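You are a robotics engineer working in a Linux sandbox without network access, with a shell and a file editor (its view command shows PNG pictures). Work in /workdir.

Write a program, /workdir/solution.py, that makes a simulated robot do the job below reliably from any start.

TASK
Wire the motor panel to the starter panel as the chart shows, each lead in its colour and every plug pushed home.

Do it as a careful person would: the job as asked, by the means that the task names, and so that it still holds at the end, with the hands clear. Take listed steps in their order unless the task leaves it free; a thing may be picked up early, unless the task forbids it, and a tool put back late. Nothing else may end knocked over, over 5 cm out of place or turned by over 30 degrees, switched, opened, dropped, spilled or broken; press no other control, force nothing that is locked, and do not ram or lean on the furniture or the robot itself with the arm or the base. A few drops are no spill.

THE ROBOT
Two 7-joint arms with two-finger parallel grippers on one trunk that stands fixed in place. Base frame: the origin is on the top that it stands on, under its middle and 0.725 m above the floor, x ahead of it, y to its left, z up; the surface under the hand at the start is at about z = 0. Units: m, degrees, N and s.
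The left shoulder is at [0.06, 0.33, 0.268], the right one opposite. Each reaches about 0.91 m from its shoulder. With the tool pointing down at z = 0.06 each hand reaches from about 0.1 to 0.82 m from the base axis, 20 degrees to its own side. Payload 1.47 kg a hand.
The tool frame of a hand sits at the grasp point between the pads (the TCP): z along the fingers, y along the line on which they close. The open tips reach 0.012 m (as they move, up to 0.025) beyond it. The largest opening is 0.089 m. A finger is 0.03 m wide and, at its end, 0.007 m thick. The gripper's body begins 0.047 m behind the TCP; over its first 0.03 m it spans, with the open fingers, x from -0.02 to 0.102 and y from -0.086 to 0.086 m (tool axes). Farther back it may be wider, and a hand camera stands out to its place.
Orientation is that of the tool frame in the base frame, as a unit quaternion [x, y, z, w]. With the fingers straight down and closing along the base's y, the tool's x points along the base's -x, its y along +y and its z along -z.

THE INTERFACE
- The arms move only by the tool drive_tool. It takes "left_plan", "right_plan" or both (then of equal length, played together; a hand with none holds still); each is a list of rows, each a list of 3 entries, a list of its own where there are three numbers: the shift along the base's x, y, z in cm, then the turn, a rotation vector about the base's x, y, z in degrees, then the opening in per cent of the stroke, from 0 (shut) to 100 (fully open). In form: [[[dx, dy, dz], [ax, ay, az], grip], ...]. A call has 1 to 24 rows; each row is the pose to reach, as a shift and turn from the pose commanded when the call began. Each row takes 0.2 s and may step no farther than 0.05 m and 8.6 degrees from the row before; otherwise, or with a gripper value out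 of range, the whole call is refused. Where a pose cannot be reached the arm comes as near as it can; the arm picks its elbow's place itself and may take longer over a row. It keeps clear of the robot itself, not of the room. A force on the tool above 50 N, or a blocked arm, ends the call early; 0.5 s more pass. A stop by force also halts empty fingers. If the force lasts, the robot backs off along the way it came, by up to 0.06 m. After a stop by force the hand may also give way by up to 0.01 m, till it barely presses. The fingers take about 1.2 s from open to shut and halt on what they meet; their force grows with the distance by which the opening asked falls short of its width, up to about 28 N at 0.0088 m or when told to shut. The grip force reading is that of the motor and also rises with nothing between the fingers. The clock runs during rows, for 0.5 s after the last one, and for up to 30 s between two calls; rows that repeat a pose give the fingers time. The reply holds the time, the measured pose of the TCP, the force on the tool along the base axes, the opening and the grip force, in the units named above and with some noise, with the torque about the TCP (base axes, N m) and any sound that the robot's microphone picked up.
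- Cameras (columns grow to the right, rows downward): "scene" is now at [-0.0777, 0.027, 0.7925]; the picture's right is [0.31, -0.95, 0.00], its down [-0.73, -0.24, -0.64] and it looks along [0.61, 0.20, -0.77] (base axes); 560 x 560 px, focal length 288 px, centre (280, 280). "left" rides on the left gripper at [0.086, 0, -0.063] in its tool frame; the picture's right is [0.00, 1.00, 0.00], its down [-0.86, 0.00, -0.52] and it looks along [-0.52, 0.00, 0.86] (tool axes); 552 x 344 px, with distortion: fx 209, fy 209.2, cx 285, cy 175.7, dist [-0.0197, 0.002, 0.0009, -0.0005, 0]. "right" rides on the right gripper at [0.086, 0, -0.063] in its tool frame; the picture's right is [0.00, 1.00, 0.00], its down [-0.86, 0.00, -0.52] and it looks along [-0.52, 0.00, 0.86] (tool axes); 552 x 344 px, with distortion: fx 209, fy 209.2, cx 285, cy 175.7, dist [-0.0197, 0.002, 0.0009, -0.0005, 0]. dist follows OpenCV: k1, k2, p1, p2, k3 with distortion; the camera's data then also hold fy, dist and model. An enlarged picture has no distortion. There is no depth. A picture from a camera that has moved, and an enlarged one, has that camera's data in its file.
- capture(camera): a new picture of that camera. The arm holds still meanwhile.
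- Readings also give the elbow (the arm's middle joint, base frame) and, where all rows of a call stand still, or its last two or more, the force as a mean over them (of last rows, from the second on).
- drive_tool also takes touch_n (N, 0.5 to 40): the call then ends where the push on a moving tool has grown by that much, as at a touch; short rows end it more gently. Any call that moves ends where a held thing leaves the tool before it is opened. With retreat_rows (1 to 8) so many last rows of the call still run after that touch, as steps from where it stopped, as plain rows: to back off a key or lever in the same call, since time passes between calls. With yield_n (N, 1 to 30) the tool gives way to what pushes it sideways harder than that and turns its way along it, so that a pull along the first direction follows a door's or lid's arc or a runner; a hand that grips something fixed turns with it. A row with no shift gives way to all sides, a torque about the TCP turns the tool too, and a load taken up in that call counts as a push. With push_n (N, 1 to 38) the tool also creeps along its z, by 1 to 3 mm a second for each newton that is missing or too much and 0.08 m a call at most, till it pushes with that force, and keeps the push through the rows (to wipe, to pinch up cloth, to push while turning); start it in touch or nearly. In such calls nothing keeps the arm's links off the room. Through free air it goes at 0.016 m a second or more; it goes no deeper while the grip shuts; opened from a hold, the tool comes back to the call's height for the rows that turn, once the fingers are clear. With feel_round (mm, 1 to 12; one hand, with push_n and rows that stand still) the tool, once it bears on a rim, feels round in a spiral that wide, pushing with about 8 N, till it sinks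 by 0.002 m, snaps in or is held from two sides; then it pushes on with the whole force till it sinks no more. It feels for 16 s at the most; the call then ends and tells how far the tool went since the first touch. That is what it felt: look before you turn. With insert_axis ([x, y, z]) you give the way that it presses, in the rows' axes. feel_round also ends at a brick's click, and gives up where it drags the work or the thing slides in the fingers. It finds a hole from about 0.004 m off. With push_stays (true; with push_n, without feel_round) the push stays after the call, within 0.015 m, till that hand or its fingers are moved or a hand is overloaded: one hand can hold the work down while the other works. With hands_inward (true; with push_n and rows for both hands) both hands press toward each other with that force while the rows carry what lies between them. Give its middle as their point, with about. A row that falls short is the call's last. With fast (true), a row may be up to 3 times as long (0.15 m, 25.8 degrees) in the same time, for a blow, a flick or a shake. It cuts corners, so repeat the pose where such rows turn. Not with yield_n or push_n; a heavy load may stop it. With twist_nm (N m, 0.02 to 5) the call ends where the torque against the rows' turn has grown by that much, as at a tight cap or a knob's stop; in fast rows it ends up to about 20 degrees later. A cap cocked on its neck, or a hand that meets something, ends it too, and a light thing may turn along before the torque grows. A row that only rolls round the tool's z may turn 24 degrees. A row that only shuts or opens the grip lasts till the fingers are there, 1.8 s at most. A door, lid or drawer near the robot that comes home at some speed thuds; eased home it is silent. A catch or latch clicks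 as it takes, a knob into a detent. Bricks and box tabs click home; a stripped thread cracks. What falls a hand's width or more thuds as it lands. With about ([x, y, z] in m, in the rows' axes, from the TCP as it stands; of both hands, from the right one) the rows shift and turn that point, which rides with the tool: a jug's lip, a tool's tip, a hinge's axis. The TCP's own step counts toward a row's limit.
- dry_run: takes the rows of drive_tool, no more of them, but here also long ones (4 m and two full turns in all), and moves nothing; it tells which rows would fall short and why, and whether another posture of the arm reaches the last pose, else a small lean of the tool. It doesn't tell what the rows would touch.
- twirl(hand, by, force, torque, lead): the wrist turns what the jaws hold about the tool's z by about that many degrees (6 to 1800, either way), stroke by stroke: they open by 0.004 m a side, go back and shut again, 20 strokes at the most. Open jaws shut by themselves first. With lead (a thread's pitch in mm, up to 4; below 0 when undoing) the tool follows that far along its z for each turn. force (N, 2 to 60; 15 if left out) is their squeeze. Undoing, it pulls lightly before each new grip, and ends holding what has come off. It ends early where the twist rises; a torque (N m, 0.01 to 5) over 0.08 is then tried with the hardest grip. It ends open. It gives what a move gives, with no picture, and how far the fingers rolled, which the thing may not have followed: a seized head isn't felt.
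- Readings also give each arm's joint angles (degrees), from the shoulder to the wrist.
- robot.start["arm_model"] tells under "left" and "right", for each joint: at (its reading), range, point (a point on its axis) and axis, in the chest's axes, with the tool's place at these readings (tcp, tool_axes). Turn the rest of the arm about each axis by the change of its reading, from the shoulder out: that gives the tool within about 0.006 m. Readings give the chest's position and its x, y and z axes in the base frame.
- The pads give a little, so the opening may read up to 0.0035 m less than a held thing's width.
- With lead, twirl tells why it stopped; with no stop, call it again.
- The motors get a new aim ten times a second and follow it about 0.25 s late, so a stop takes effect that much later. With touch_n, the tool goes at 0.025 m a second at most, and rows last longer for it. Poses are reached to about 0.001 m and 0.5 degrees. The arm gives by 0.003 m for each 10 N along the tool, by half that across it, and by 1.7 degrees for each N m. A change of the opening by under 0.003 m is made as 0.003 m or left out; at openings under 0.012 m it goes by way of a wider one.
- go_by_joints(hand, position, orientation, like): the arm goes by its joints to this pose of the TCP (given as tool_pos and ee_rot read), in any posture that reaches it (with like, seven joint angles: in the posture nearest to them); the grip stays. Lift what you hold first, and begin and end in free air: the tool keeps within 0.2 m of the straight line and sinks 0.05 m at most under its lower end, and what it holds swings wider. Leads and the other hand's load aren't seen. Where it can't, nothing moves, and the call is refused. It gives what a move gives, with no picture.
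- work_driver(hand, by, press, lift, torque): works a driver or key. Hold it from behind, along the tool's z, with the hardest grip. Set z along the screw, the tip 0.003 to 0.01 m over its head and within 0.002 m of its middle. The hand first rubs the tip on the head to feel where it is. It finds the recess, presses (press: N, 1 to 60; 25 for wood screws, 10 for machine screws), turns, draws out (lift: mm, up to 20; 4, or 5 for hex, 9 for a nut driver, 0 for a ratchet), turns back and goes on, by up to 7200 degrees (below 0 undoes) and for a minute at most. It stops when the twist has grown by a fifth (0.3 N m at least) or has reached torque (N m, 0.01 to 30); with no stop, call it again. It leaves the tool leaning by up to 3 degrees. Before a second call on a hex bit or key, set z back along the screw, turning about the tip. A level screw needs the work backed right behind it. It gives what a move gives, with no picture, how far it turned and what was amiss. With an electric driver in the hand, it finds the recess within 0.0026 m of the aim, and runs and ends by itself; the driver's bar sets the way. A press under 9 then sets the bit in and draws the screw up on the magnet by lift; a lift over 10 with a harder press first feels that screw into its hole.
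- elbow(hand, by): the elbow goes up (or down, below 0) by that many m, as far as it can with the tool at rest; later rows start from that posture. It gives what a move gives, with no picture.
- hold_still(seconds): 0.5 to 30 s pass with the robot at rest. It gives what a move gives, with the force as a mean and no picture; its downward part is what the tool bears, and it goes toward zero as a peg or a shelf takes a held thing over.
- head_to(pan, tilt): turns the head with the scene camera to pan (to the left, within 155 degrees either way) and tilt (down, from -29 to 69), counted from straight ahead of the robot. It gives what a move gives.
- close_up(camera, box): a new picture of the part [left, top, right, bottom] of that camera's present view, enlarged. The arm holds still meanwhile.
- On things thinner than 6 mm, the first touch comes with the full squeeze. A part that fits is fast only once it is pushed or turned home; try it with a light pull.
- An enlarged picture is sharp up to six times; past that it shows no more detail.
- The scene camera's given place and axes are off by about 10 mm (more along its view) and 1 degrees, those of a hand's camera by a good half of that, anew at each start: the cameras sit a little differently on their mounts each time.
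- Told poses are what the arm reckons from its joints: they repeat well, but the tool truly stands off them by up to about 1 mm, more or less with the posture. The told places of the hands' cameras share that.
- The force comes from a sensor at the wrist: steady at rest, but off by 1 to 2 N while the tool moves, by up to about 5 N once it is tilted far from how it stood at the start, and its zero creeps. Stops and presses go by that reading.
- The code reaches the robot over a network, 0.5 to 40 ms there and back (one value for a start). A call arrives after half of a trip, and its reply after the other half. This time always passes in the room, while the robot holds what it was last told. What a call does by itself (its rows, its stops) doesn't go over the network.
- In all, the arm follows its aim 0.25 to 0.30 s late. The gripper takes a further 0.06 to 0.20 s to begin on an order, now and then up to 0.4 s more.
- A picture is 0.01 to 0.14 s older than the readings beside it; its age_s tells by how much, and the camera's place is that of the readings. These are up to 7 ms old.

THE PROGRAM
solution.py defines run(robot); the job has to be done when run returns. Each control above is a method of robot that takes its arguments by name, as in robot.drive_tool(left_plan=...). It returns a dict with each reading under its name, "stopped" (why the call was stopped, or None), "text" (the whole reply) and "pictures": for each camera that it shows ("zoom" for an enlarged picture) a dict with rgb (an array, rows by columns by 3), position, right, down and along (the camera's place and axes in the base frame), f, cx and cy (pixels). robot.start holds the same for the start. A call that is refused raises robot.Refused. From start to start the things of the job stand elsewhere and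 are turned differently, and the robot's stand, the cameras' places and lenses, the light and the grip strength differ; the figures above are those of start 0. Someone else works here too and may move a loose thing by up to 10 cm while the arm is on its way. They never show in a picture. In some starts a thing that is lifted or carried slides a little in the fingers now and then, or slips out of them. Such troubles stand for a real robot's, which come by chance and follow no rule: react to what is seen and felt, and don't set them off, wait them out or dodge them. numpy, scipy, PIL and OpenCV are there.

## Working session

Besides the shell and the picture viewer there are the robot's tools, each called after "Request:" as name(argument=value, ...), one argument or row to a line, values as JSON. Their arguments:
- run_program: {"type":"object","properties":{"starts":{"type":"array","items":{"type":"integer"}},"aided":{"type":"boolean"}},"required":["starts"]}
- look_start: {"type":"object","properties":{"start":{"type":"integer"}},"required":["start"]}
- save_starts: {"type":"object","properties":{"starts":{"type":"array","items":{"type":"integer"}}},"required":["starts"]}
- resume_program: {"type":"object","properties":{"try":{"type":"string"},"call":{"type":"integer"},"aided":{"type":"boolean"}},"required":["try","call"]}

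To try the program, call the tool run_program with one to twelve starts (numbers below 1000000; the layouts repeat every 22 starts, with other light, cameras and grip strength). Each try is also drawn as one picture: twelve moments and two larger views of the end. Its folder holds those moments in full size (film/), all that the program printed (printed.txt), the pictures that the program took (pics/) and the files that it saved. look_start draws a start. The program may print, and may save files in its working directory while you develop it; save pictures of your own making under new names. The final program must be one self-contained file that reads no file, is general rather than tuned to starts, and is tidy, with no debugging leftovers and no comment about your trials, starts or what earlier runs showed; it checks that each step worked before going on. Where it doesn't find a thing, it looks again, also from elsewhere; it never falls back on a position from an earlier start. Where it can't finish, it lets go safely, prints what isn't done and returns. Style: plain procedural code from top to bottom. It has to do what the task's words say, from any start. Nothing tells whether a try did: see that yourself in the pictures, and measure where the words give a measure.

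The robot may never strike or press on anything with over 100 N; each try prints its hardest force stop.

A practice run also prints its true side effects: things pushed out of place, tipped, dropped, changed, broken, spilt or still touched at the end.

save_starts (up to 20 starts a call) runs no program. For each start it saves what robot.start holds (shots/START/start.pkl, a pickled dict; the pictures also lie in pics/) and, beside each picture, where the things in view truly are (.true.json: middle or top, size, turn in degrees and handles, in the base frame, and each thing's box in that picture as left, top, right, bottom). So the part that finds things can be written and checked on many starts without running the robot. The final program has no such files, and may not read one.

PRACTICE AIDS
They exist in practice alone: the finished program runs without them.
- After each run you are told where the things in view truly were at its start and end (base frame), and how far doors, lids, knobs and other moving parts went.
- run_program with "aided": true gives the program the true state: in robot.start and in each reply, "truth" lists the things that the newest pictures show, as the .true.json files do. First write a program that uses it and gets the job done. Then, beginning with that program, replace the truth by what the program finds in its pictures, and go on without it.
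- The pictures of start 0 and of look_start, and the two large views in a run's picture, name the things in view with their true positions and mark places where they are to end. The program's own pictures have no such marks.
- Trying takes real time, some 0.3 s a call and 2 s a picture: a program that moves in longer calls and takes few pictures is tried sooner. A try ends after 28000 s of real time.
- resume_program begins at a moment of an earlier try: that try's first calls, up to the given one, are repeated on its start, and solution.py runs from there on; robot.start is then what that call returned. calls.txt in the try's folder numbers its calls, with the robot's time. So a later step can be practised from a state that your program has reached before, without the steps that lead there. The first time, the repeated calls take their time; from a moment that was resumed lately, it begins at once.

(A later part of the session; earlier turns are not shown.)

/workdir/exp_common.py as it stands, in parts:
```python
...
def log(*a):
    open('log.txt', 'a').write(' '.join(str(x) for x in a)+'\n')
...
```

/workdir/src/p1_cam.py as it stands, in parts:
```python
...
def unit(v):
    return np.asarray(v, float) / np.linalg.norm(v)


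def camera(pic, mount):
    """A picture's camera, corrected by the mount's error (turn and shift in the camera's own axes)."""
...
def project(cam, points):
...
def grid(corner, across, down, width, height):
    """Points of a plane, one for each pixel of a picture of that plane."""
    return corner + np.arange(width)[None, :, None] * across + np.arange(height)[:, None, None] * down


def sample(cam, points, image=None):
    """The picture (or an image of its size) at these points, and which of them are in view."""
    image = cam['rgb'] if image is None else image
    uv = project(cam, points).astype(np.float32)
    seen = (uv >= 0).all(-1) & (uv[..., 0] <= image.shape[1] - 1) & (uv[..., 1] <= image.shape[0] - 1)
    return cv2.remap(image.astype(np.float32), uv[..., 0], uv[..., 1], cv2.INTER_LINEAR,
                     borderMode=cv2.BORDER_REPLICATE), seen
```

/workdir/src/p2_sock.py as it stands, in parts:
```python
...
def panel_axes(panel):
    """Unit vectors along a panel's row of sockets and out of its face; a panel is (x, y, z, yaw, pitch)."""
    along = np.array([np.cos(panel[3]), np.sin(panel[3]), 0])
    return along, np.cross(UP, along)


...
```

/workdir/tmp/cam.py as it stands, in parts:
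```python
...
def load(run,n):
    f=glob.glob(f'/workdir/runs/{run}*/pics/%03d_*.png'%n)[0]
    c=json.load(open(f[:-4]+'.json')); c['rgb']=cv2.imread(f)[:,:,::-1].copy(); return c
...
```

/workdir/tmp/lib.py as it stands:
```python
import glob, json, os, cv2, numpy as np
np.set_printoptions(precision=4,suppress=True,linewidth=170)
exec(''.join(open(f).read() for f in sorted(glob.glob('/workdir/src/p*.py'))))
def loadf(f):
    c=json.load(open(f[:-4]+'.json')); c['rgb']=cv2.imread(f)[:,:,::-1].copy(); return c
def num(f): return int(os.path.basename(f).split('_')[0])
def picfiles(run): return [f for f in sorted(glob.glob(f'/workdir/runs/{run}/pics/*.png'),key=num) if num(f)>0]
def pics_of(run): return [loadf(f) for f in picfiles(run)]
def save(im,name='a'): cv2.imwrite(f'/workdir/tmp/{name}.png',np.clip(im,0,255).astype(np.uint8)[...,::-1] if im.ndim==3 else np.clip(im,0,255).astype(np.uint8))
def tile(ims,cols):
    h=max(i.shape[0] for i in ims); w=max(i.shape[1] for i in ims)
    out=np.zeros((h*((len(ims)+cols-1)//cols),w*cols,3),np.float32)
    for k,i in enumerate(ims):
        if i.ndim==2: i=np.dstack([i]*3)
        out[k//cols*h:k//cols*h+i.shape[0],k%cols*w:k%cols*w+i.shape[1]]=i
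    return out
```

Request:
resume_program(
  try="007_start0",
  call=9,
)

```text
start 0: the program ran to its end; ended at 49 s after 33 calls; force stops 0; side effects: none; picture: runs/008_start0/film.png
truly, at the start (base frame, m): brown test lead middle [0.486, 0.273, 0.003]; brown plug middle [0.526, 0.157, 0.006], turned -175.0 degrees; brown plug middle [0.47, 0.151, 0.006], turned -175.0 degrees; black test lead middle [0.838, 0.237, 0.003]; black plug middle [0.857, 0.116, 0.006], turned -180.0 degrees; black plug middle [0.801, 0.119, 0.006], turned 173.0 degrees; grey test lead middle [0.359, 0.376, 0.001]; grey plug middle [0.385, 0.256, 0.006], turned 179.0 degrees; grey plug middle [0.329, 0.257, 0.006], turned 179.0 degrees; red test lead middle [0.743, 0.262, 0.003]; red plug middle [0.728, 0.14, 0.006], turned 161.0 degrees; red plug middle [0.676, 0.16, 0.006], turned 158.0 degrees; yellow test lead middle [0.211, 0.291, 0.003]; yellow plug middle [0.247, 0.173, 0.006], turned -176.0 degrees; yellow plug middle [0.191, 0.169, 0.006], turned -176.0 degrees; blue test lead middle [0.571, 0.306, 0.003]
truly, at the end (base frame, m): brown test lead middle [0.463, 0.223, 0.015]; brown plug middle [0.537, 0.143, 0.006], turned -163.0 degrees; brown plug middle [0.47, 0.088, 0.05], turned -180.0 degrees; black test lead middle [0.838, 0.237, 0.003]; black plug middle [0.857, 0.116, 0.006], turned -180.0 degrees; black plug middle [0.801, 0.119, 0.006], turned 173.0 degrees; grey test lead middle [0.359, 0.376, 0.001]; grey plug middle [0.385, 0.256, 0.006], turned 179.0 degrees; grey plug middle [0.329, 0.257, 0.006], turned 179.0 degrees; red test lead middle [0.743, 0.262, 0.003]; red plug middle [0.728, 0.14, 0.006], turned 161.0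 degrees; red plug middle [0.676, 0.16, 0.006], turned 158.0 degrees; yellow test lead middle [0.211, 0.291, 0.003]; yellow plug middle [0.247, 0.173, 0.006], turned -176.0 degrees; yellow plug middle [0.191, 0.169, 0.006], turned -176.0 degrees; blue test lead middle [0.571, 0.306, 0.003]
```

```bash
cd /workdir; d=$(ls -d runs/* | tail -1); echo $d; cut -c1-350 $d/log.txt | sed 's/the force on the tool changed by as much.*/TOUCH/'
```

```text
runs/008_start0
offset 0.001 0
17.2 [0.4716, 0.1174, 0.0715] F [0.0, 0.1, 0.0] T [-0.01, 0.0, 0.01] w 0.0123 27.9 []
18.3 [0.4719, 0.112, 0.0713] F [0.1, 0.8, 0.0] T [0.01, 0.0, 0.01] w 0.0123 28.3 ["stopped in row 1 (left hand): TOUCH
19.1 [0.4711, 0.1223, 0.071] F [0.1, -0.1, 0.0] T [0.01, 0.02, 0.0] w 0.0123 28.2 []
offset 0.0015 0
20.0 [0.4723, 0.1172, 0.0713] F [0.1, 0.3, 0.0] T [-0.03, 0.03, 0.0] w 0.0123 27.9 []
21.1 [0.4727, 0.1121, 0.0716] F [0.1, 1.0, 0.1] T [-0.01, 0.01, 0.01] w 0.0123 28.2 ["stopped in row 1 (left hand): TOUCH
21.9 [0.4724, 0.122, 0.0712] F [0.1, 0.0, -0.1] T [0.0, 0.03, 0.0] w 0.0123 28.0 []
offset 0.002 0
22.8 [0.4716, 0.1172, 0.0721] F [-0.2, 0.0, 0.2] T [0.0, -0.02, 0.0] w 0.0123 27.7 []
24.0 [0.4704, 0.1097, 0.0711] F [-1.9, -1.1, -1.2] T [0.01, 0.06, -0.06] w 0.0123 28.3 ["stopped in row 1 (left hand): TOUCH
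24.7 [0.4716, 0.1212, 0.0715] F [0.1, -0.1, 0.0] T [0.01, 0.03, 0.0] w 0.0123 27.5 []
offset 0.003 0
25.6 [0.4731, 0.1172, 0.0717] F [-0.2, 0.0, -0.1] T [-0.01, -0.03, 0.0] w 0.0123 28.1 []
26.8 [0.4731, 0.112, 0.0714] F [0.2, 0.9, -0.2] T [0.0, 0.02, 0.01] w 0.0123 28.0 ["stopped in row 1 (left hand): TOUCH
27.5 [0.473, 0.1215, 0.0712] F [-0.1, 0.0, 0.1] T [-0.01, 0.0, 0.0] w 0.0123 27.3 []
offset 0 0.0015
28.4 [0.4697, 0.1171, 0.0733] F [0.1, 0.1, -0.1] T [-0.02, 0.03, 0.01] w 0.0123 28.1 []
29.6 [0.4703, 0.1118, 0.0728] F [0.1, 0.4, -0.6] T [0.01, 0.04, 0.0] w 0.0123 27.6 ["stopped in row 1 (left hand): TOUCH
30.3 [0.4698, 0.1217, 0.0728] F [0.0, 0.0, 0.1] T [0.0, 0.01, 0.01] w 0.0123 27.4 []
offset 0 -0.0015
31.3 [0.4704, 0.1171, 0.0701] F [0.0, 0.1, -0.1] T [-0.02, 0.01, 0.01] w 0.0123 28.1 []
32.4 [0.4701, 0.11, 0.0709] F [-0.4, -0.6, 1.0] T [-0.08, 0.04, -0.02] w 0.0123 28.0 ["stopped in row 1 (left hand): TOUCH
33.2 [0.4698, 0.1213, 0.0698] F [0.0, 0.1, 0.0] T [-0.02, 0.01, 0.0] w 0.0123 27.7 []
offset 0 0.0025
34.1 [0.4704, 0.1167, 0.0743] F [0.1, 0.2, 0.0] T [-0.03, 0.02, 0.01] w 0.0123 27.6 []
35.2 [0.4705, 0.1121, 0.074] F [0.1, 0.6, 0.0] T [0.01, 0.01, 0.0] w 0.0123 27.6 ["stopped in row 1 (left hand): TOUCH
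35.9 [0.4702, 0.1217, 0.074] F [0.2, -0.4, 0.1] T [0.06, 0.05, 0.0] w 0.0123 28.2 []
offset 0 -0.0025
36.9 [0.4699, 0.1178, 0.0688] F [0.1, 0.2, -0.1] T [-0.02, 0.03, 0.01] w 0.0123 28.3 []
38.0 [0.4702, 0.1121, 0.0689] F [0.3, 0.7, -0.1] T [-0.01, 0.05, 0.0] w 0.0123 27.4 ["stopped in row 1 (left hand): TOUCH
38.7 [0.4696, 0.1219, 0.0686] F [0.1, 0.3, -0.4] T [-0.04, 0.02, 0.01] w 0.0123 28.1 []
39.7 [0.4707, 0.117, 0.0721] F [0.2, 0.1, 0.0] T [-0.01, 0.04, 0.01] w 0.0123 28.6 []
push
43.2 [0.4702, 0.0956, 0.0707] F [-5.9, 24.5, 7.0] T [0.22, 0.16, -0.26] w 0.0129 27.8 ['heard: snap']
44.4 [0.4702, 0.0956, 0.0707] F [-6.0, 24.5, 6.9] T [0.21, 0.14, -0.26] w 0.0129 27.8 []
pull
45.7 [0.47, 0.0958, 0.0705] F [0.4, -0.1, -2.3] T [0.06, 0.01, 0.02] w 0.0123 27.6 ["stopped in row 1 (left hand): TOUCH
46.9 [0.4698, 0.0961, 0.0717] F [0.0, 0.0, 0.0] T [0.0, 0.01, 0.0] w 0.0224 0.0 []
47.6 [0.4697, 0.0958, 0.1119] F [-0.1, -0.2, 0.2] T [0.03, 0.0, 0.01] w 0.0224 0.0 []
49.1 [0.5011, 0.1767, 0.1929] F [0.2, 0.0, 0.0] T [-0.01, 0.03, 0.01] w 0.0885 0.1 []
```

```bash
cd /workdir/tmp; cat > t5.py <<'E'
from lib import *
import pickle
ims=[]
for s in [0,1,3,9,12,19]:
    P=pics_of(f'006_start{s}'); m,p=pickle.load(open(f'cal{s}.pkl','rb'))
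    cam=camera(P[-1],m)
    G=grid(np.array([0.2,0.32,0.006]),np.array([0.0006,0,0]),np.array([0,-0.0006,0]),420,400)
    im,seen=sample(cam,G)
    lg=np.log(cv2.GaussianBlur(im,(0,0),1.2)+4)
    L=lg.mean(2); bg=cv2.medianBlur(np.clip(L*45,0,255).astype(np.uint8),61)/45
    by=lg[...,2]-(lg[...,0]+lg[...,1])/2; by-=np.median(by)
    ims+= [im, 128+(L-bg)*300, 128+by*900]
    print(s,np.median(im.reshape(-1,3),0))
ims=[cv2.resize(i.astype(np.float32),None,fx=.75,fy=.75,interpolation=cv2.INTER_AREA) for i in ims]
save(tile(ims,6))
E
python3 t5.py
```

```text
0 [117.4258 113.4365  94.9844]
1 [135.5    133.5625 126.1562]
3 [122.3862 117.748  103.625 ]
9 [101.8281 104.375   92.377 ]
12 [121.8242 119.625  107.7856]
19 [117.125  116.4102 107.    ]
```

View /workdir/tmp/a.png

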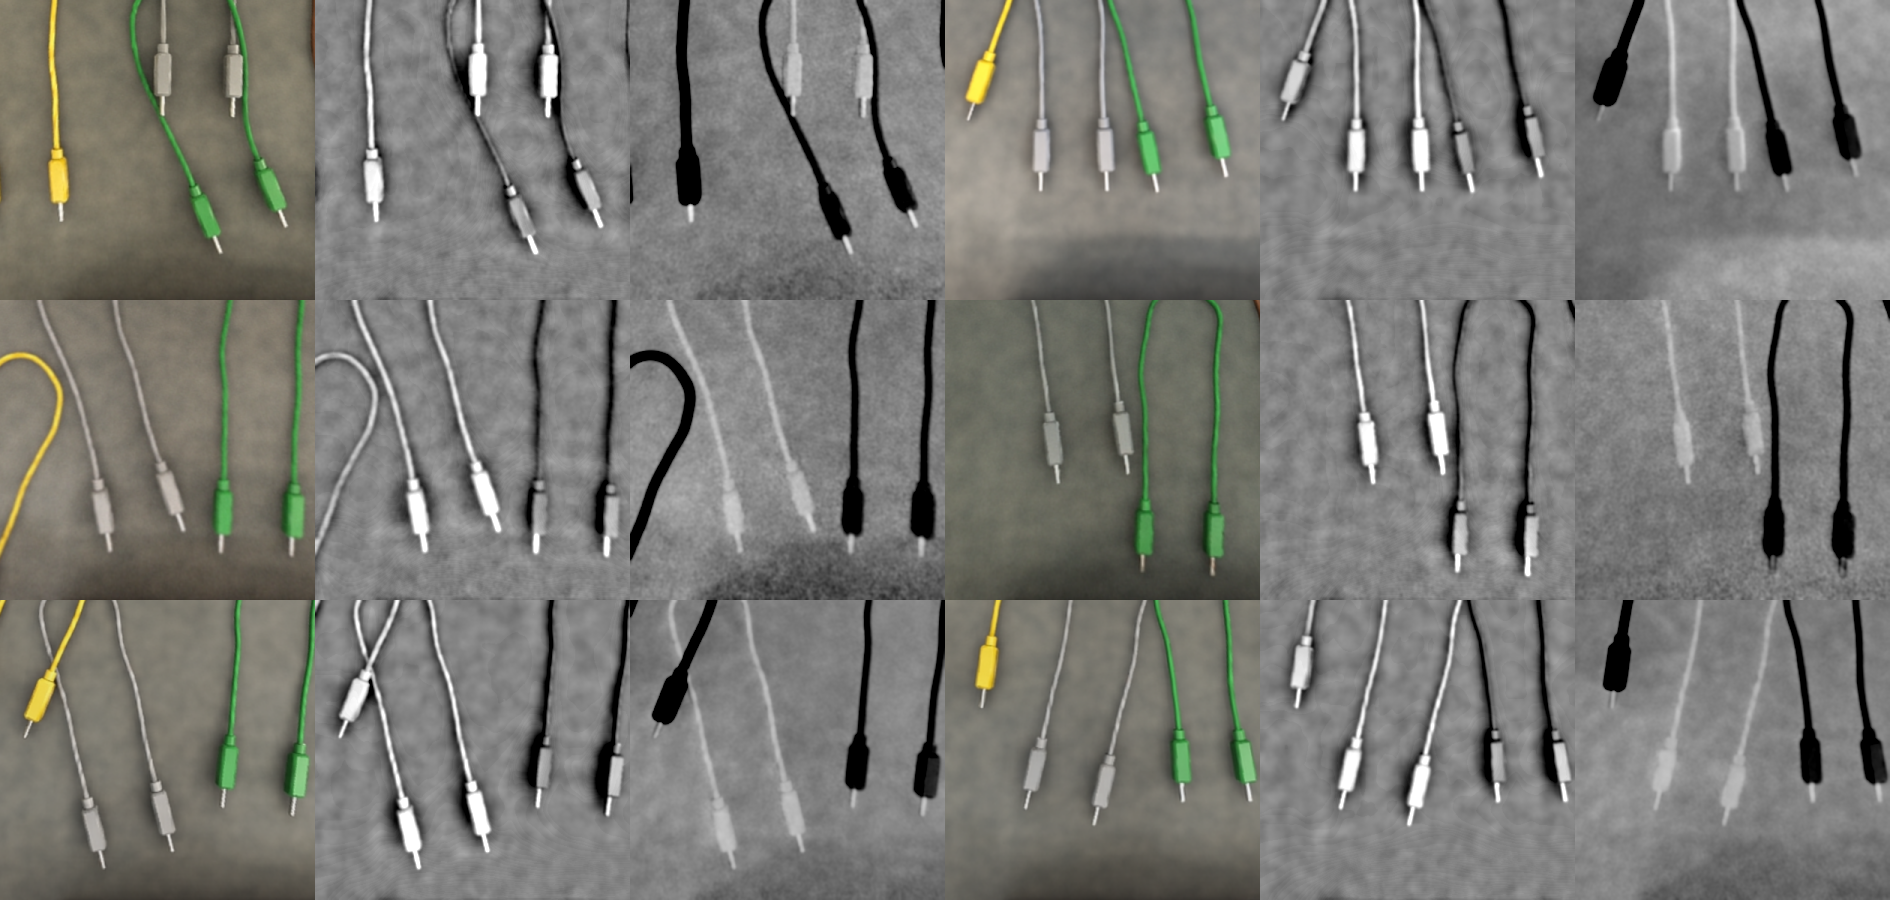

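```bash
cd /workdir/src; cat > p0_head.py <<'E'
"""Wires the motor panel to the starter panel as the chart shows."""
import cv2
import numpy as np
from scipy import ndimage
from scipy.optimize import least_squares, linear_sum_assignment
from scipy.spatial.transform import Rotation as Rot

UP = np.array([0.0, 0.0, 1.0])
COLOURS = ('brown', 'black', 'grey', 'red', 'yellow', 'blue', 'green')

# The panels: height and spacing of the sockets, and the size of a panel's box.
SOCKET_Z, PITCH = 0.05, 0.034
PANEL_HALF, PANEL_DEPTH, PANEL_TOP = 0.127, 0.062, 0.112

# A plug, measured along its axis from its middle toward the pin.
PIN_TIP, BODY_FRONT, BODY_REAR, PLUG_REAR = 0.029, 0.012, -0.021, -0.029
PLUG_WIDTH, PLUG_Z = 0.0124, 0.0062
E
cat > p3_leads.py <<'E'


# ---------------------------------------------------------------- leads on the table

def ramp(value, low, high):
    return np.clip((value - low) / (high - low), 0, 1)


def panel_corners(panel, margin=0.0):
    along, out = panel_axes(panel)
    foot = panel[:3] * [1, 1, 0]
    return np.array([foot + a * (PANEL_HALF + margin) * along + b * out + c * UP for a in (-1, 1)
                     for b in (margin, -PANEL_DEPTH - margin) for c in (0, PANEL_TOP + margin)])


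def colour_shares(tint):
    """For colours given as log ratios to the table's: how much each belongs to each of the leads' colours."""
    red, green, blue = np.moveaxis(tint, -1, 0)
    light, a, b = tint.mean(-1), red - green, blue - (red + green) / 2
    hue, chroma = np.degrees(np.arctan2(b, a)), np.hypot(a, b)
    vivid = ramp(chroma, 0.17, 0.33)
    warm = vivid * ((hue > -62) & (hue < 10))
    strong = ndimage.maximum_filter(a * (warm > 0), 5) if a.ndim == 2 else a
    is_red = ramp(strong, 0.72, 0.88)
    return {'red': warm * is_red,
            'brown': warm * (1 - is_red),
            'yellow': vivid * ((hue > -112) & (hue <= -62)) * ramp(light, -0.35, -0.2),
            'green': vivid * ((hue <= -112) | (hue > 160)) * ramp(-a, 0.12, 0.25),
            'blue': ramp(chroma, 0.3, 0.45) * ((hue > 85) & (hue <= 160)),
            'grey': (1 - ramp(chroma, 0.25, 0.35)) * ramp(light + np.clip(b, -0.1, 0.1), 0.13, 0.27),
            'black': (1 - ramp(chroma, 0.3, 0.45)) * ramp(-light, 0.3, 0.5)}


def table_view(cam, panels, middle, half_x, half_y, step):
    """The table seen from straight above, with a map of each lead colour; columns run along +x, rows along -y."""
    corner = np.array([middle[0] - half_x, middle[1] + half_y, PLUG_Z])
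    points = grid(corner, np.array([step, 0, 0]), np.array([0, -step, 0]), int(2 * half_x / step), int(2 * half_y / step))
    rgb, seen = sample(cam, points)
    hidden = np.zeros(cam['rgb'].shape[:2], np.uint8)
    for panel in panels:
        cv2.fillConvexPoly(hidden, cv2.convexHull(project(cam, panel_corners(panel, 0.003)).astype(np.int32)), 1)
    seen &= sample(cam, points, hidden)[0] == 0
    logs = np.log(cv2.GaussianBlur(rgb, (0, 0), 0.0005 / step) + 6)
    if seen.sum() < 500:
        seen[:] = False
        tint = np.zeros_like(logs)
    else:
        cast = logs - logs.mean(2, keepdims=True)
        bare = seen & (np.linalg.norm(cast - np.median(cast[seen], 0), axis=2) < 0.14)
        bare = cv2.erode(bare.astype(np.uint8), np.ones((3, 3), np.uint8)) > 0
        nearest = ndimage.distance_transform_edt(~bare, return_distances=False, return_indices=True)
        shrink = step / 0.002
        small = cv2.resize(rgb[tuple(nearest)], None, fx=shrink, fy=shrink, interpolation=cv2.INTER_AREA)
        ground = cv2.GaussianBlur(cv2.medianBlur(small.astype(np.uint8), 25).astype(np.float32), (0, 0), 1.5)
        tint = logs - np.log(cv2.resize(ground, rgb.shape[1::-1], interpolation=cv2.INTER_LINEAR) + 6)
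    maps = {name: (share * seen).astype(np.float32) for name, share in colour_shares(tint).items()}
    return {'corner': corner, 'step': step, 'rgb': rgb, 'tint': tint, 'seen': seen, 'maps': maps,
            'taken': np.minimum(sum(maps.values()), 1), 'from': cam['at']}


def plug_axes(yaw):
    """Unit vectors toward a plug's pin and across it; at yaw 0 the pin points along -y."""
    return np.array([np.sin(yaw), -np.cos(yaw), 0.0]), np.array([np.cos(yaw), np.sin(yaw), 0.0])


def view_at(view, image, x, y, yaw, along, across):
    """An image of a table view, read at points given in the axes of plugs at (x, y, yaw): one row a plug."""
    x, y, yaw = (np.reshape(value, (-1, 1)) for value in np.broadcast_arrays(x, y, yaw))
    columns = (x + along * np.sin(yaw) + across * np.cos(yaw) - view['corner'][0]) / view['step']
    rows = (view['corner'][1] - y + along * np.cos(yaw) - across * np.sin(yaw)) / view['step']
    return cv2.remap(image.astype(np.float32, copy=False), columns.astype(np.float32), rows.astype(np.float32), cv2.INTER_LINEAR)


def plug_pattern():
    """Points round a plug, with weights for its own colour there, for bare table and for metal."""
    along, across = (part.ravel() for part in np.meshgrid(np.arange(-0.0445, 0.042, 0.001), np.arange(-0.0115, 0.012, 0.001)))
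    side = np.abs(across)
    body = (along > BODY_REAR) & (along < BODY_FRONT) & (side < 0.006)
    neck = ((along > PLUG_REAR) & (along < BODY_REAR) & (side < 0.004)) | ((along < PLUG_REAR) & (side < 0.002))
    pin = (along > BODY_FRONT) & (along < PIN_TIP) & (side < 0.002)
    beyond = (along > PIN_TIP + 0.002) & (side < 0.003)
    around = ~(body | neck | pin) & (along > PLUG_REAR - 0.006) & (along < BODY_FRONT + 0.012)
    inside = (body | neck) / body.sum()
    return along, across, inside - (0.7 * around + beyond) / body.sum(), -inside, pin / body.sum()


def find_plugs(view, colour):
    """The plugs of one colour that lie in a table view, best first, each as {'at', 'yaw', 'score', 'cover'}."""
    own = view['maps'][colour]
    bare = (view['seen'] * (1 - view['taken'])).astype(np.float32)
    metal = view['maps']['grey'] - (own if colour != 'grey' else 0)
    along, across, own_weight, bare_weight, pin_weight = plug_pattern()

    def scores(x, y, yaw):
        return sum(view_at(view, image, x, y, yaw, along, across) @ weight
                   for image, weight in ((own, own_weight), (bare, bare_weight), (metal, pin_weight)))

    thick = cv2.GaussianBlur(own, (0, 0), 0.004 / view['step'])
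    plugs = []
    for _ in range(8):
        _, most, _, (column, row) = cv2.minMaxLoc(thick)
        if most < 0.55:
            break
        cv2.circle(thick, (column, row), int(0.012 / view['step']), 0, -1)
        yaws, shifts = (part.ravel() for part in np.meshgrid(np.radians(np.arange(0, 360, 10)), np.arange(-0.010, 0.021, 0.005)))
        tries = np.c_[view['corner'][0] + column * view['step'] + shifts * np.sin(yaws),
                      view['corner'][1] - row * view['step'] - shifts * np.cos(yaws), yaws]
        first = scores(*tries.T)
        best = tries[first.argmax()]
        flipped = tries[np.where(np.cos(yaws - best[2]) < 0, first, -9).argmax()]
        fits = []
        for pose in (best, flipped):
            for size in (0.002, 0.002, 0.001, 0.001, 0.0005, 0.0005, 0.00025):
                near = pose + (np.indices((3, 3, 3)).reshape(3, -1).T - 1) * [size, size, 35 * size]
                values = scores(*near.T)
                pose = near[values.argmax()]
            fits.append((values.max(), pose))
        score, pose = max(fits, key=lambda fit: fit[0])
        if score > 0.55:
            plugs.append({'at': np.array([pose[0], pose[1], PLUG_Z]), 'yaw': (pose[2] + np.pi) % (2 * np.pi) - np.pi,
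                          'score': score, 'colour': colour, 'lead': abs(fits[0][0] - fits[1][0])})
    kept = []
    for plug in sorted(plugs, key=lambda plug: -plug['score']):
        if all(not same_plug(plug, other) for other in kept):
            kept.append(plug)
    return kept


def same_plug(plug, other):
    ahead, across = plug_axes(other['yaw'])
    return abs((plug['at'] - other['at']) @ ahead) < 0.03 and abs((plug['at'] - other['at']) @ across) < 0.01
E
cd ../tmp; cat >> lib.py <<'E'
PAINT={'red':(255,0,0),'brown':(150,80,20),'yellow':(255,255,0),'green':(0,200,0),'blue':(0,80,255),'grey':(255,255,255),'black':(255,0,255)}
def paint(v):
    im=np.zeros(v['rgb'].shape,np.float32)+40*v['seen'][...,None]
    for c,m in v['maps'].items(): im+=m[...,None]*np.array(PAINT[c])
    return im
def px(v,p): return (int(round((p[0]-v['corner'][0])/v['step'])),int(round((v['corner'][1]-p[1])/v['step'])))
def drawplug(im,v,p):
    a,_=plug_axes(p['yaw']); cv2.arrowedLine(im,px(v,p['at']-0.029*a),px(v,p['at']+0.029*a),(0,255,255),1,tipLength=.15)
    cv2.putText(im,'%s %.2f'%(p['colour'][:3],p['score']),px(v,p['at']+0.04*a-[0.015,0,0]),0,0.33,(0,255,255),1)
def truth(s):
    th={}
    for c in ['scene','left','right']:
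        for t in json.load(open(f'/workdir/shots/{s%22}/pics/000_{c}.true.json'))['things']:
            if 'plug' in t['name']: th[(t['name'],tuple(t['centre']))]=t
    return list(th.values())
E
cat > t6.py <<'E'
from lib import *
import pickle,time
ims=[]; st={c:[] for c in COLOURS}; errs=[]
for s in [0,1,3,9,12,19]:
    P=pics_of(f'006_start{s}'); m,p=pickle.load(open(f'cal{s}.pkl','rb')); T=truth(s)
    for pic in P[-3:]:
        cam=camera(pic,m); t=time.time()
        v=table_view(cam,p,[cam['at'][0]+0.05*(cam['at'][0]>.6),0.19],0.2,0.14,0.0007)
        im=paint(v)
        for c in COLOURS:
            for q in find_plugs(v,c):
                drawplug(im,v,q); x,y=px(v,q['at']); d=v['tint'][y,x]; st[c].append([d.mean(),d[0]-d[1],d[2]-(d[0]+d[1])/2,q['score'],q['lead']])
                for tt in T:
                    e=q['at']-tt['centre']
                    if tt['name'].startswith(c) and np.linalg.norm(e)<0.02: errs.append([*(e[:2]*1000),np.degrees(q['yaw'])-(tt['yaw']%360-180)])
        if s in(0,3,19): ims.append(im)
print(time.time()-t)
for c in st: print(c,len(st[c]),np.min(st[c],0).round(2),np.max(st[c],0).round(2))
print(np.mean(errs,0),np.std(errs,0),np.abs(errs).max(0))
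save(tile(ims,3))
E
python3 t6.py
```

```text
4.189438104629517
brown 23 [-1.18  0.2  -0.46  0.62  0.11] [ 0.41  0.69 -0.18  1.35  0.76]
black 4 [-1.57  0.02 -0.09  0.61  0.19] [-1.23  0.07 -0.04  0.83  0.36]
grey 19 [ 0.38 -0.01  0.05  1.    0.07] [0.58 0.   0.07 1.32 0.28]
red 19 [-1.03  0.65 -0.95  0.58  0.11] [ 0.38  1.35 -0.3   1.18  0.66]
yellow 10 [ 0.29 -0.02 -1.27  0.88  0.34] [ 0.59  0.11 -0.59  1.08  0.64]
blue 23 [-0.36 -0.58  0.53  0.61  0.27] [ 0.42 -0.22  0.98  1.25  0.68]
green 24 [ 0.09 -0.73 -0.19  0.92  0.53] [ 0.42 -0.37 -0.07  1.23  0.67]
[-0.6224 -1.6743 -1.0504] [1.8541 1.3134 2.3531] [5.0673 5.9469 7.4773]
```

View /workdir/tmp/a.png

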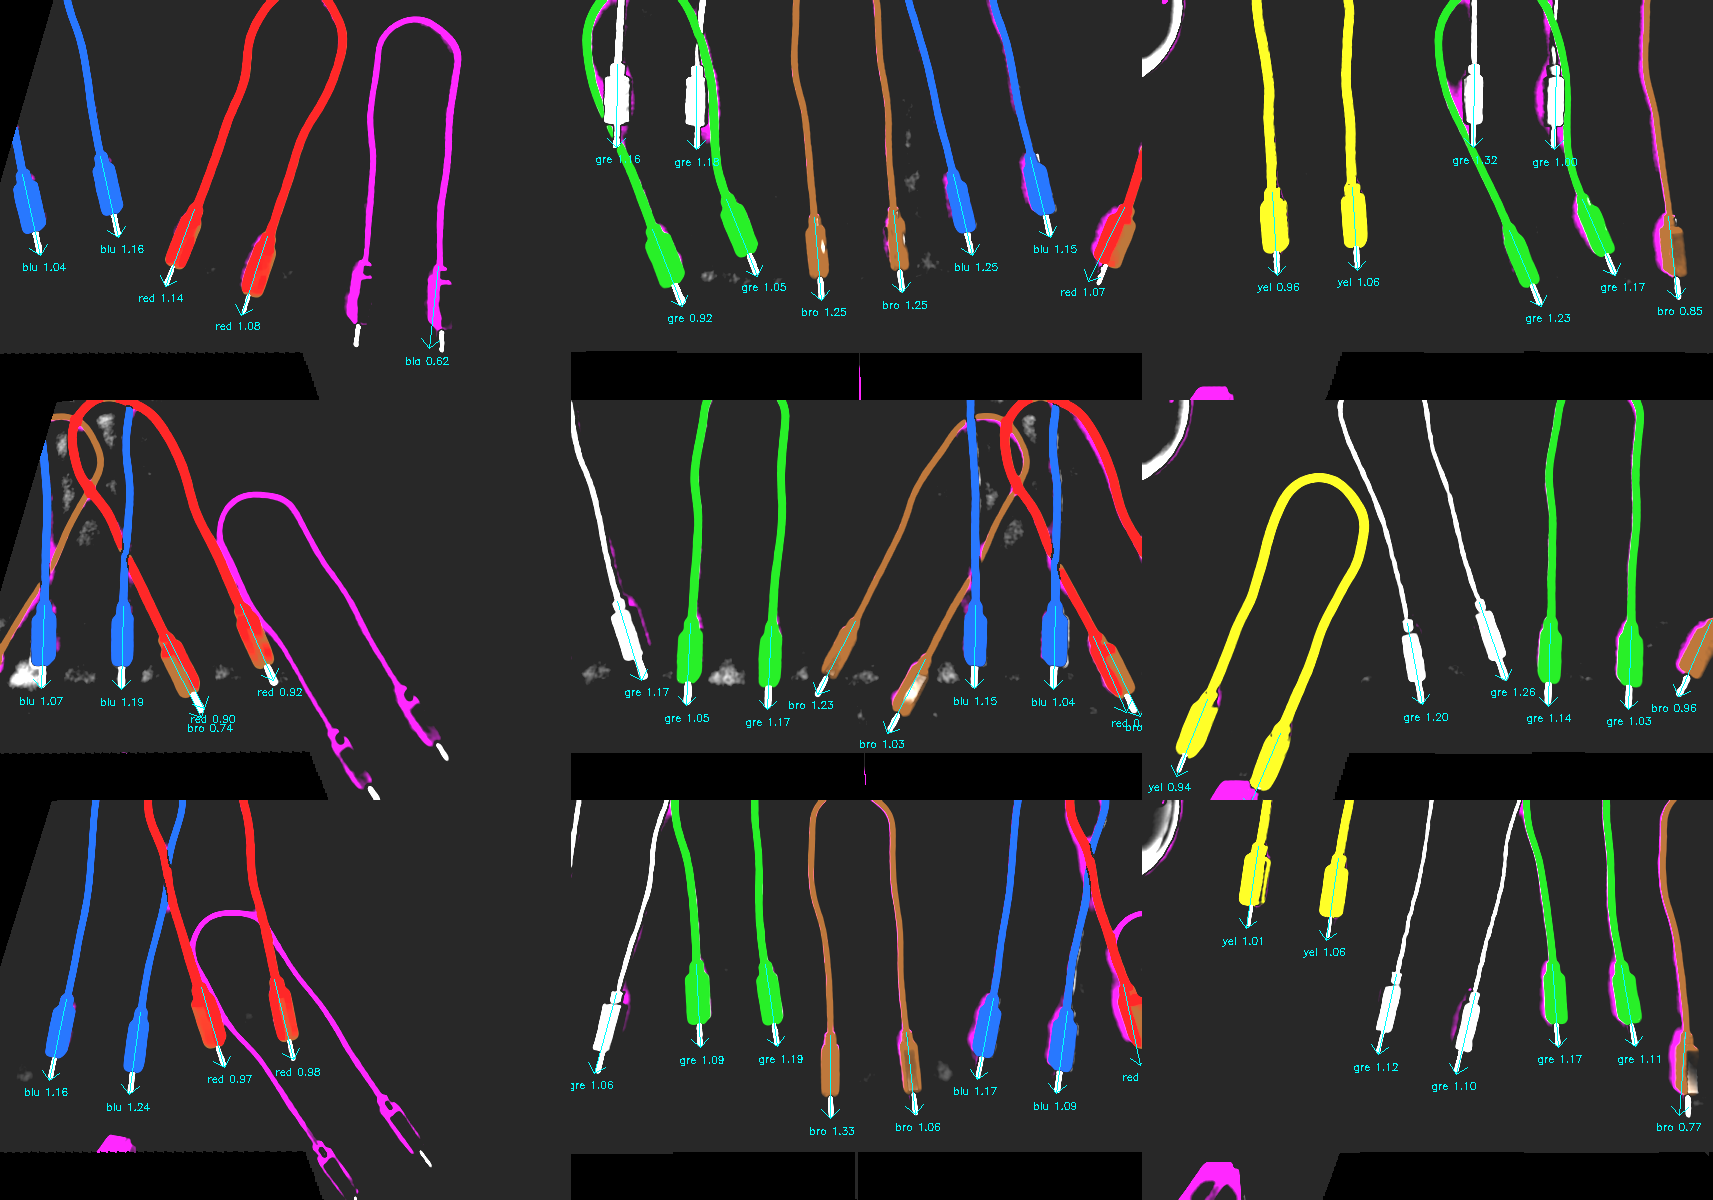

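```bash
cd /workdir/tmp; cat > t7.py <<'E'
from lib import *
import pickle,time
ims=[]
for s in [0,1,3,9,12,19]:
    P=pics_of(f'006_start{s}'); m,p=pickle.load(open(f'cal{s}.pkl','rb')); T=truth(s)
    cam=camera(P[-3],m)
    tt=[t for t in T if t['name']=='black plug'][0]['centre']
    v=table_view(cam,p,[0.77,tt[1]+0.02],0.125,0.06,0.0004); ims.append(v['rgb'])
    for col,pic in (('red',P[-3]),('brown',P[-2]),('yellow',P[-1])):
        for t in T:
            if t['name']==col+' plug':
                v=table_view(camera(pic,m),p,t['centre'],0.06,0.06,0.0005)
                al,ac=[a.ravel() for a in np.meshgrid(np.arange(-0.028,0.01,0.001),np.arange(-0.003,0.0031,0.001))]
                d=np.exp(view_at(v,v['tint'],t['centre'][0],t['centre'][1],np.radians(t['yaw']+180),al,ac)[0])
                hue=np.degrees(np.arctan2(np.sqrt(3)*(d[:,1]-d[:,2]),2*d[:,0]-d[:,1]-d[:,2]))
                print(s,col,np.percentile(hue,[5,50,95]).round(),np.percentile(d.max(1)-d.min(1),[5,50,95]).round(2),end=' | ')
        print()
save(tile(ims,3))
E
python3 t7.py
```

```text
0 red [-0.  0.  2.] [0.8  1.2  1.27] | 0 red [-0.  1.  2.] [1.06 1.27 1.35] | 
0 brown [15. 16. 20.] [0.34 0.42 0.52] | 0 brown [13. 16. 20.] [0.43 0.49 0.62] | 
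0 yellow [51. 53. 55.] [0.99 1.18 1.42] | 0 yellow [53. 55. 59.] [0.93 1.16 1.33] | 
1 red [0. 1. 2.] [0.78 1.09 1.13] | 1 red [-0.  1.  2.] [0.65 1.12 1.18] | 
1 brown [14. 16. 20.] [0.34 0.4  0.45] | 1 brown [17. 18. 19.] [0.28 0.49 0.53] | 
1 yellow [50. 60. 61.] [1.04 1.2  1.32] | 1 yellow [53. 61. 62.] [0.98 1.22 1.33] | 
3 red [-2. -1.  2.] [0.95 1.14 1.36] | 3 red [-3. -0.  2.] [1.03 1.14 1.39] | 
3 brown [13. 17. 21.] [0.33 0.43 0.52] | 3 brown [15. 17. 19.] [0.4  0.43 0.53] | 
3 yellow [49. 51. 53.] [1.11 1.23 1.54] | 3 yellow [49. 52. 54.] [0.95 1.13 1.36] | 
9 red [-0.  1.  2.] [0.99 1.17 1.22] | 9 red [0. 1. 2.] [1.09 1.27 1.38] | 
9 brown [15. 16. 19.] [0.36 0.42 0.46] | 9 brown [16. 17. 20.] [0.4  0.54 0.57] | 
9 yellow [-156.   49.   54.] [0.02 1.03 2.22] | 9 yellow [-158.   14.  157.] [0.01 0.03 0.1 ] | 
12 red [0. 0. 1.] [0.83 1.12 1.15] | 12 red [0. 0. 2.] [1.   1.29 1.35] | 
12 brown [18. 19. 21.] [0.36 0.5  0.52] | 12 brown [17. 18. 22.] [0.29 0.55 0.57] | 
12 yellow [53. 54. 58.] [1.01 1.31 1.36] | 12 yellow [52. 54. 57.] [1.   1.41 1.51] | 
19 red [-0.  0.  2.] [0.91 1.1  1.18] | 19 red [-1.  0.  2.] [1.1  1.19 1.38] | 
19 brown [15. 16. 19.] [0.33 0.37 0.45] | 19 brown [14. 15. 18.] [0.37 0.43 0.46] | 
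19 yellow [51. 53. 54.] [1.18 1.38 1.44] | 19 yellow [50. 52. 53.] [1.27 1.56 1.63] | 
```

View /workdir/tmp/a.png

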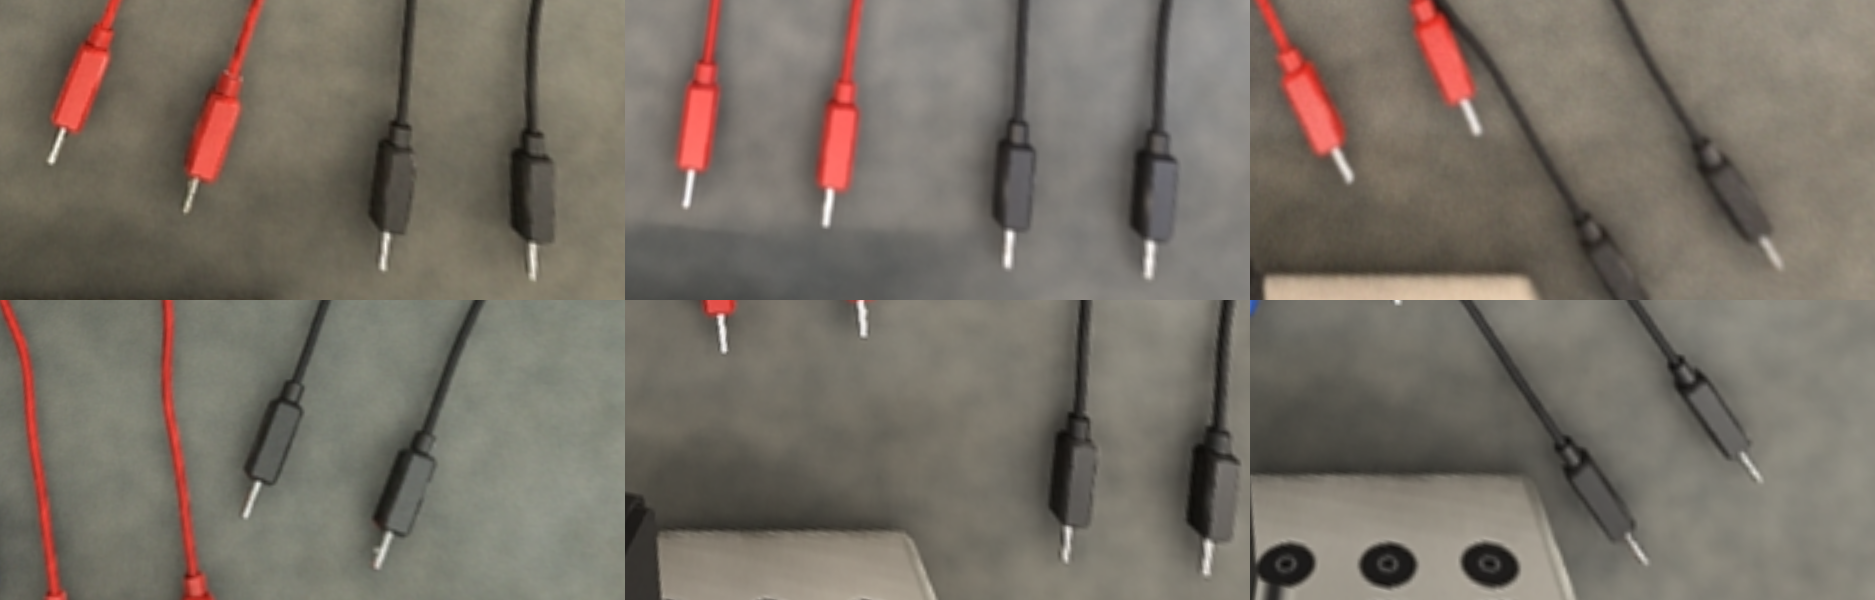

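```bash
cd /workdir/src; python3 - <<'E'
s=open('p3_leads.py').read()
a=s.index('def colour_shares'); b=s.index('def table_view')
s=s[:a]+'''def colour_shares(ratio):
    """For colours given as ratios to a neutral ground's: how much each belongs to each of the leads' colours."""
    red, green, blue = np.moveaxis(ratio, -1, 0)
    hue = np.degrees(np.arctan2(np.sqrt(3) * (green - blue), 2 * red - green - blue))
    spread, light = np.ptp(ratio, axis=-1), np.log(ratio.mean(-1))
    fullness = spread / ratio.max(-1)
    vivid = ramp(spread, 0.25, 0.5)
    return {'red': vivid * ((hue > -25) & (hue <= 8)),
            'brown': ramp(spread, 0.13, 0.26) * ((hue > 8) & (hue <= 34)),
            'yellow': vivid * ((hue > 34) & (hue <= 80)),
            'green': ramp(spread, 0.2, 0.4) * ((hue > 80) & (hue <= 170)),
            'blue': vivid * ramp(fullness, 0.15, 0.25) * ((hue > -170) & (hue <= -100)),
            'grey': (1 - ramp(fullness, 0.18, 0.26)) * ramp(light + np.clip(blue - red, -0.1, 0.1), 0.17, 0.32),
            'black': (1 - ramp(spread, 0.13, 0.22)) * ramp(-light, 0.15, 0.4)}


'''+s[b:]
s=s.replace("cv2.medianBlur(small.astype(np.uint8), 25)","cv2.medianBlur(small.astype(np.uint8), 31)")
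s=s.replace("colour_shares(tint).items()","colour_shares(np.exp(tint)).items()")
s=s.replace("""        if score > 0.55:
            plugs.append({'at': np.array([pose[0], pose[1], PLUG_Z]), 'yaw': (pose[2] + np.pi) % (2 * np.pi) - np.pi,
""","""        if score > 0.45:
            pose, edge = fit_outline(view, pose)
            plugs.append({'at': np.array([pose[0], pose[1], PLUG_Z]), 'yaw': (pose[2] + np.pi) % (2 * np.pi) - np.pi, 'edge': edge,
""")
s=s.replace("if most < 0.55","if most < 0.45")
a=s.index('def find_plugs')
s=s[:a]+'''def plug_parts():
    """The corners of a plug's body, neck and pin: along its axis, across it and upward."""
    turn = np.radians(np.arange(0, 360, 30))
    ring = np.c_[np.cos(turn), np.sin(turn)]
    square = np.array([(a * u, b * v) for u, v in ((1, 0.68), (0.68, 1)) for a in (-1, 1) for b in (-1, 1)]) * PLUG_WIDTH / 2
    return [np.array([(along, *point) for along, section in sections for point in section]) for sections in (
        ((BODY_FRONT, square), (BODY_REAR + 0.002, square), (BODY_REAR, 0.75 * square)),
        ((BODY_REAR, 0.0043 * ring), (PLUG_REAR, 0.0043 * ring)),
        ((BODY_FRONT, 0.002 * ring), (PIN_TIP, 0.0018 * ring)))]


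def outline_points(shapes, spacing):
    """Points and normals on the outline that several convex sets of flat points make together."""
    hulls = [cv2.convexHull(np.float32(shape / spacing))[:, 0] for shape in shapes]
    points, normals = [], []
    for hull in hulls:
        for a, b in zip(hull, np.roll(hull, -1, 0)):
            count = int(round(np.linalg.norm(b - a)))
            for k in range(count):
                point = a + (b - a) * (k + 0.5) / count
                if all(other is hull or cv2.pointPolygonTest(other, tuple(map(float, point)), True) < -0.5 for other in hulls):
                    points.append(point * spacing)
                    normals.append(unit([b[1] - a[1], a[0] - b[0]]))
    return np.array(points), np.array(normals)


def fit_outline(view, pose):
    """Moves a plug's pose till its outline, as the camera sees it, lies on the picture's edges."""
    ahead, across = plug_axes(pose[2])
    eye = np.array([ahead, across, UP]) @ (view['from'] - [pose[0], pose[1], PLUG_Z])
    points, normals = outline_points([eye[:2] + (part - eye)[:, :2] * eye[2] / (eye[2] - part[:, 2:]) for part in plug_parts()], 0.0008)
    reach = max(0.0007, view['step'])
    weight = 1 + 2 * np.abs(normals[:, 0])

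    def strength(poses):
        inner, outer = (view_at(view, view['tint'], *poses.T, *(points + side * reach * normals).T) for side in (-1, 1))
        return np.tanh(np.linalg.norm(inner - outer, axis=2) / 0.6) @ weight / weight.sum()

    for count, size in ((4, 0.0009), (2, 0.0004), (1, 0.0002)):
        steps = (np.indices((2 * count + 1,) * 3).reshape(3, -1).T - count) * size
        near = pose + np.c_[steps[:, :2] @ np.array([ahead, across])[:, :2], 40 * steps[:, 2]]
        values = strength(near)
        pose = near[values.argmax()]
    return pose, values.max()


'''+s[a:]
open('p3_leads.py','w').write(s)
E
cd ../tmp; sed -i "s/q\['score'\],q\['lead'\]/q['score'],q['lead'],q['edge']/" t6.py; python3 t6.py; cat > t8.py <<'E'
from lib import *
import pickle
m,p=pickle.load(open(f'cal0.pkl','rb'))
cam=camera(loadf('/workdir/runs/005_start0/pics/011_zoom.png'),m)
im=cv2.resize(cam['rgb'],None,fx=2,fy=2,interpolation=cv2.INTER_CUBIC)
v=table_view(cam,p,[0.48,0.16],0.09,0.06,0.0003)
for c in ('brown','green'):
  for q in find_plugs(v,c):
    print(q,np.degrees(q['yaw'])); a,b=plug_axes(q['yaw'])
    for part in plug_parts():
        uv=project(cam,q['at']+part@np.array([a,b,UP]))*2+.5
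        cv2.polylines(im,[cv2.convexHull((uv*16).astype(np.int32))],True,(0,255,255),1,cv2.LINE_AA,4)
a=cv2.imread('a.png')[400:,:,::-1]
save(tile([a,im],1))
E
python3 t8.py
```

```text
6.25889778137207
brown 19 [-0.81  0.18 -0.47  0.47  0.43  0.2 ] [ 0.35  0.37 -0.16  1.34  0.72  0.58]
black 16 [-1.46 -0.07 -0.21  0.45  0.01  0.23] [-0.25  0.08  0.13  0.74  0.41  0.47]
grey 25 [-0.01 -0.03  0.01  0.49  0.    0.2 ] [0.57 0.01 0.08 1.25 0.26 0.8 ]
red 18 [-0.05  0.59 -0.51  0.95  0.3   0.31] [ 0.39  0.99 -0.27  1.26  0.67  0.66]
yellow 11 [ 0.01 -0.01 -1.23  0.46  0.35  0.28] [ 0.58  0.12 -0.01  1.13  0.64  0.75]
blue 23 [ 0.14 -0.5   0.55  0.6   0.25  0.3 ] [ 0.5  -0.22  0.89  1.25  0.66  0.61]
green 24 [ 0.04 -0.72 -0.19  1.    0.53  0.44] [ 0.41 -0.39 -0.1   1.3   0.68  0.61]
[ 0.1031 -0.9979 -0.5417] [1.331  0.9921 2.1394] [8.2505 8.0341 7.7762]
{'at': array([0.4705, 0.15  , 0.0062]), 'yaw': np.float64(0.10378292519943288), 'edge': np.float64(0.5435052723082998), 'score': np.float64(1.2575405424022148), 'colour': 'brown', 'lead': np.float64(0.5680376360229359)} 5.946323599449422
{'at': array([0.5263, 0.1557, 0.0062]), 'yaw': np.float64(0.10528292519943294), 'edge': np.float64(0.5411654129962478), 'score': np.float64(1.165514791748578), 'colour': 'brown', 'lead': np.float64(0.5644766277366261)} 6.032267268719049
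{'at': array([0.417 , 0.1656, 0.0062]), 'yaw': np.float64(0.38256585039886604), 'edge': np.float64(0.641414175778025), 'score': np.float64(1.0070150344240298), 'colour': 'green', 'lead': np.float64(0.3593899610764346)} 21.919408613688265
```

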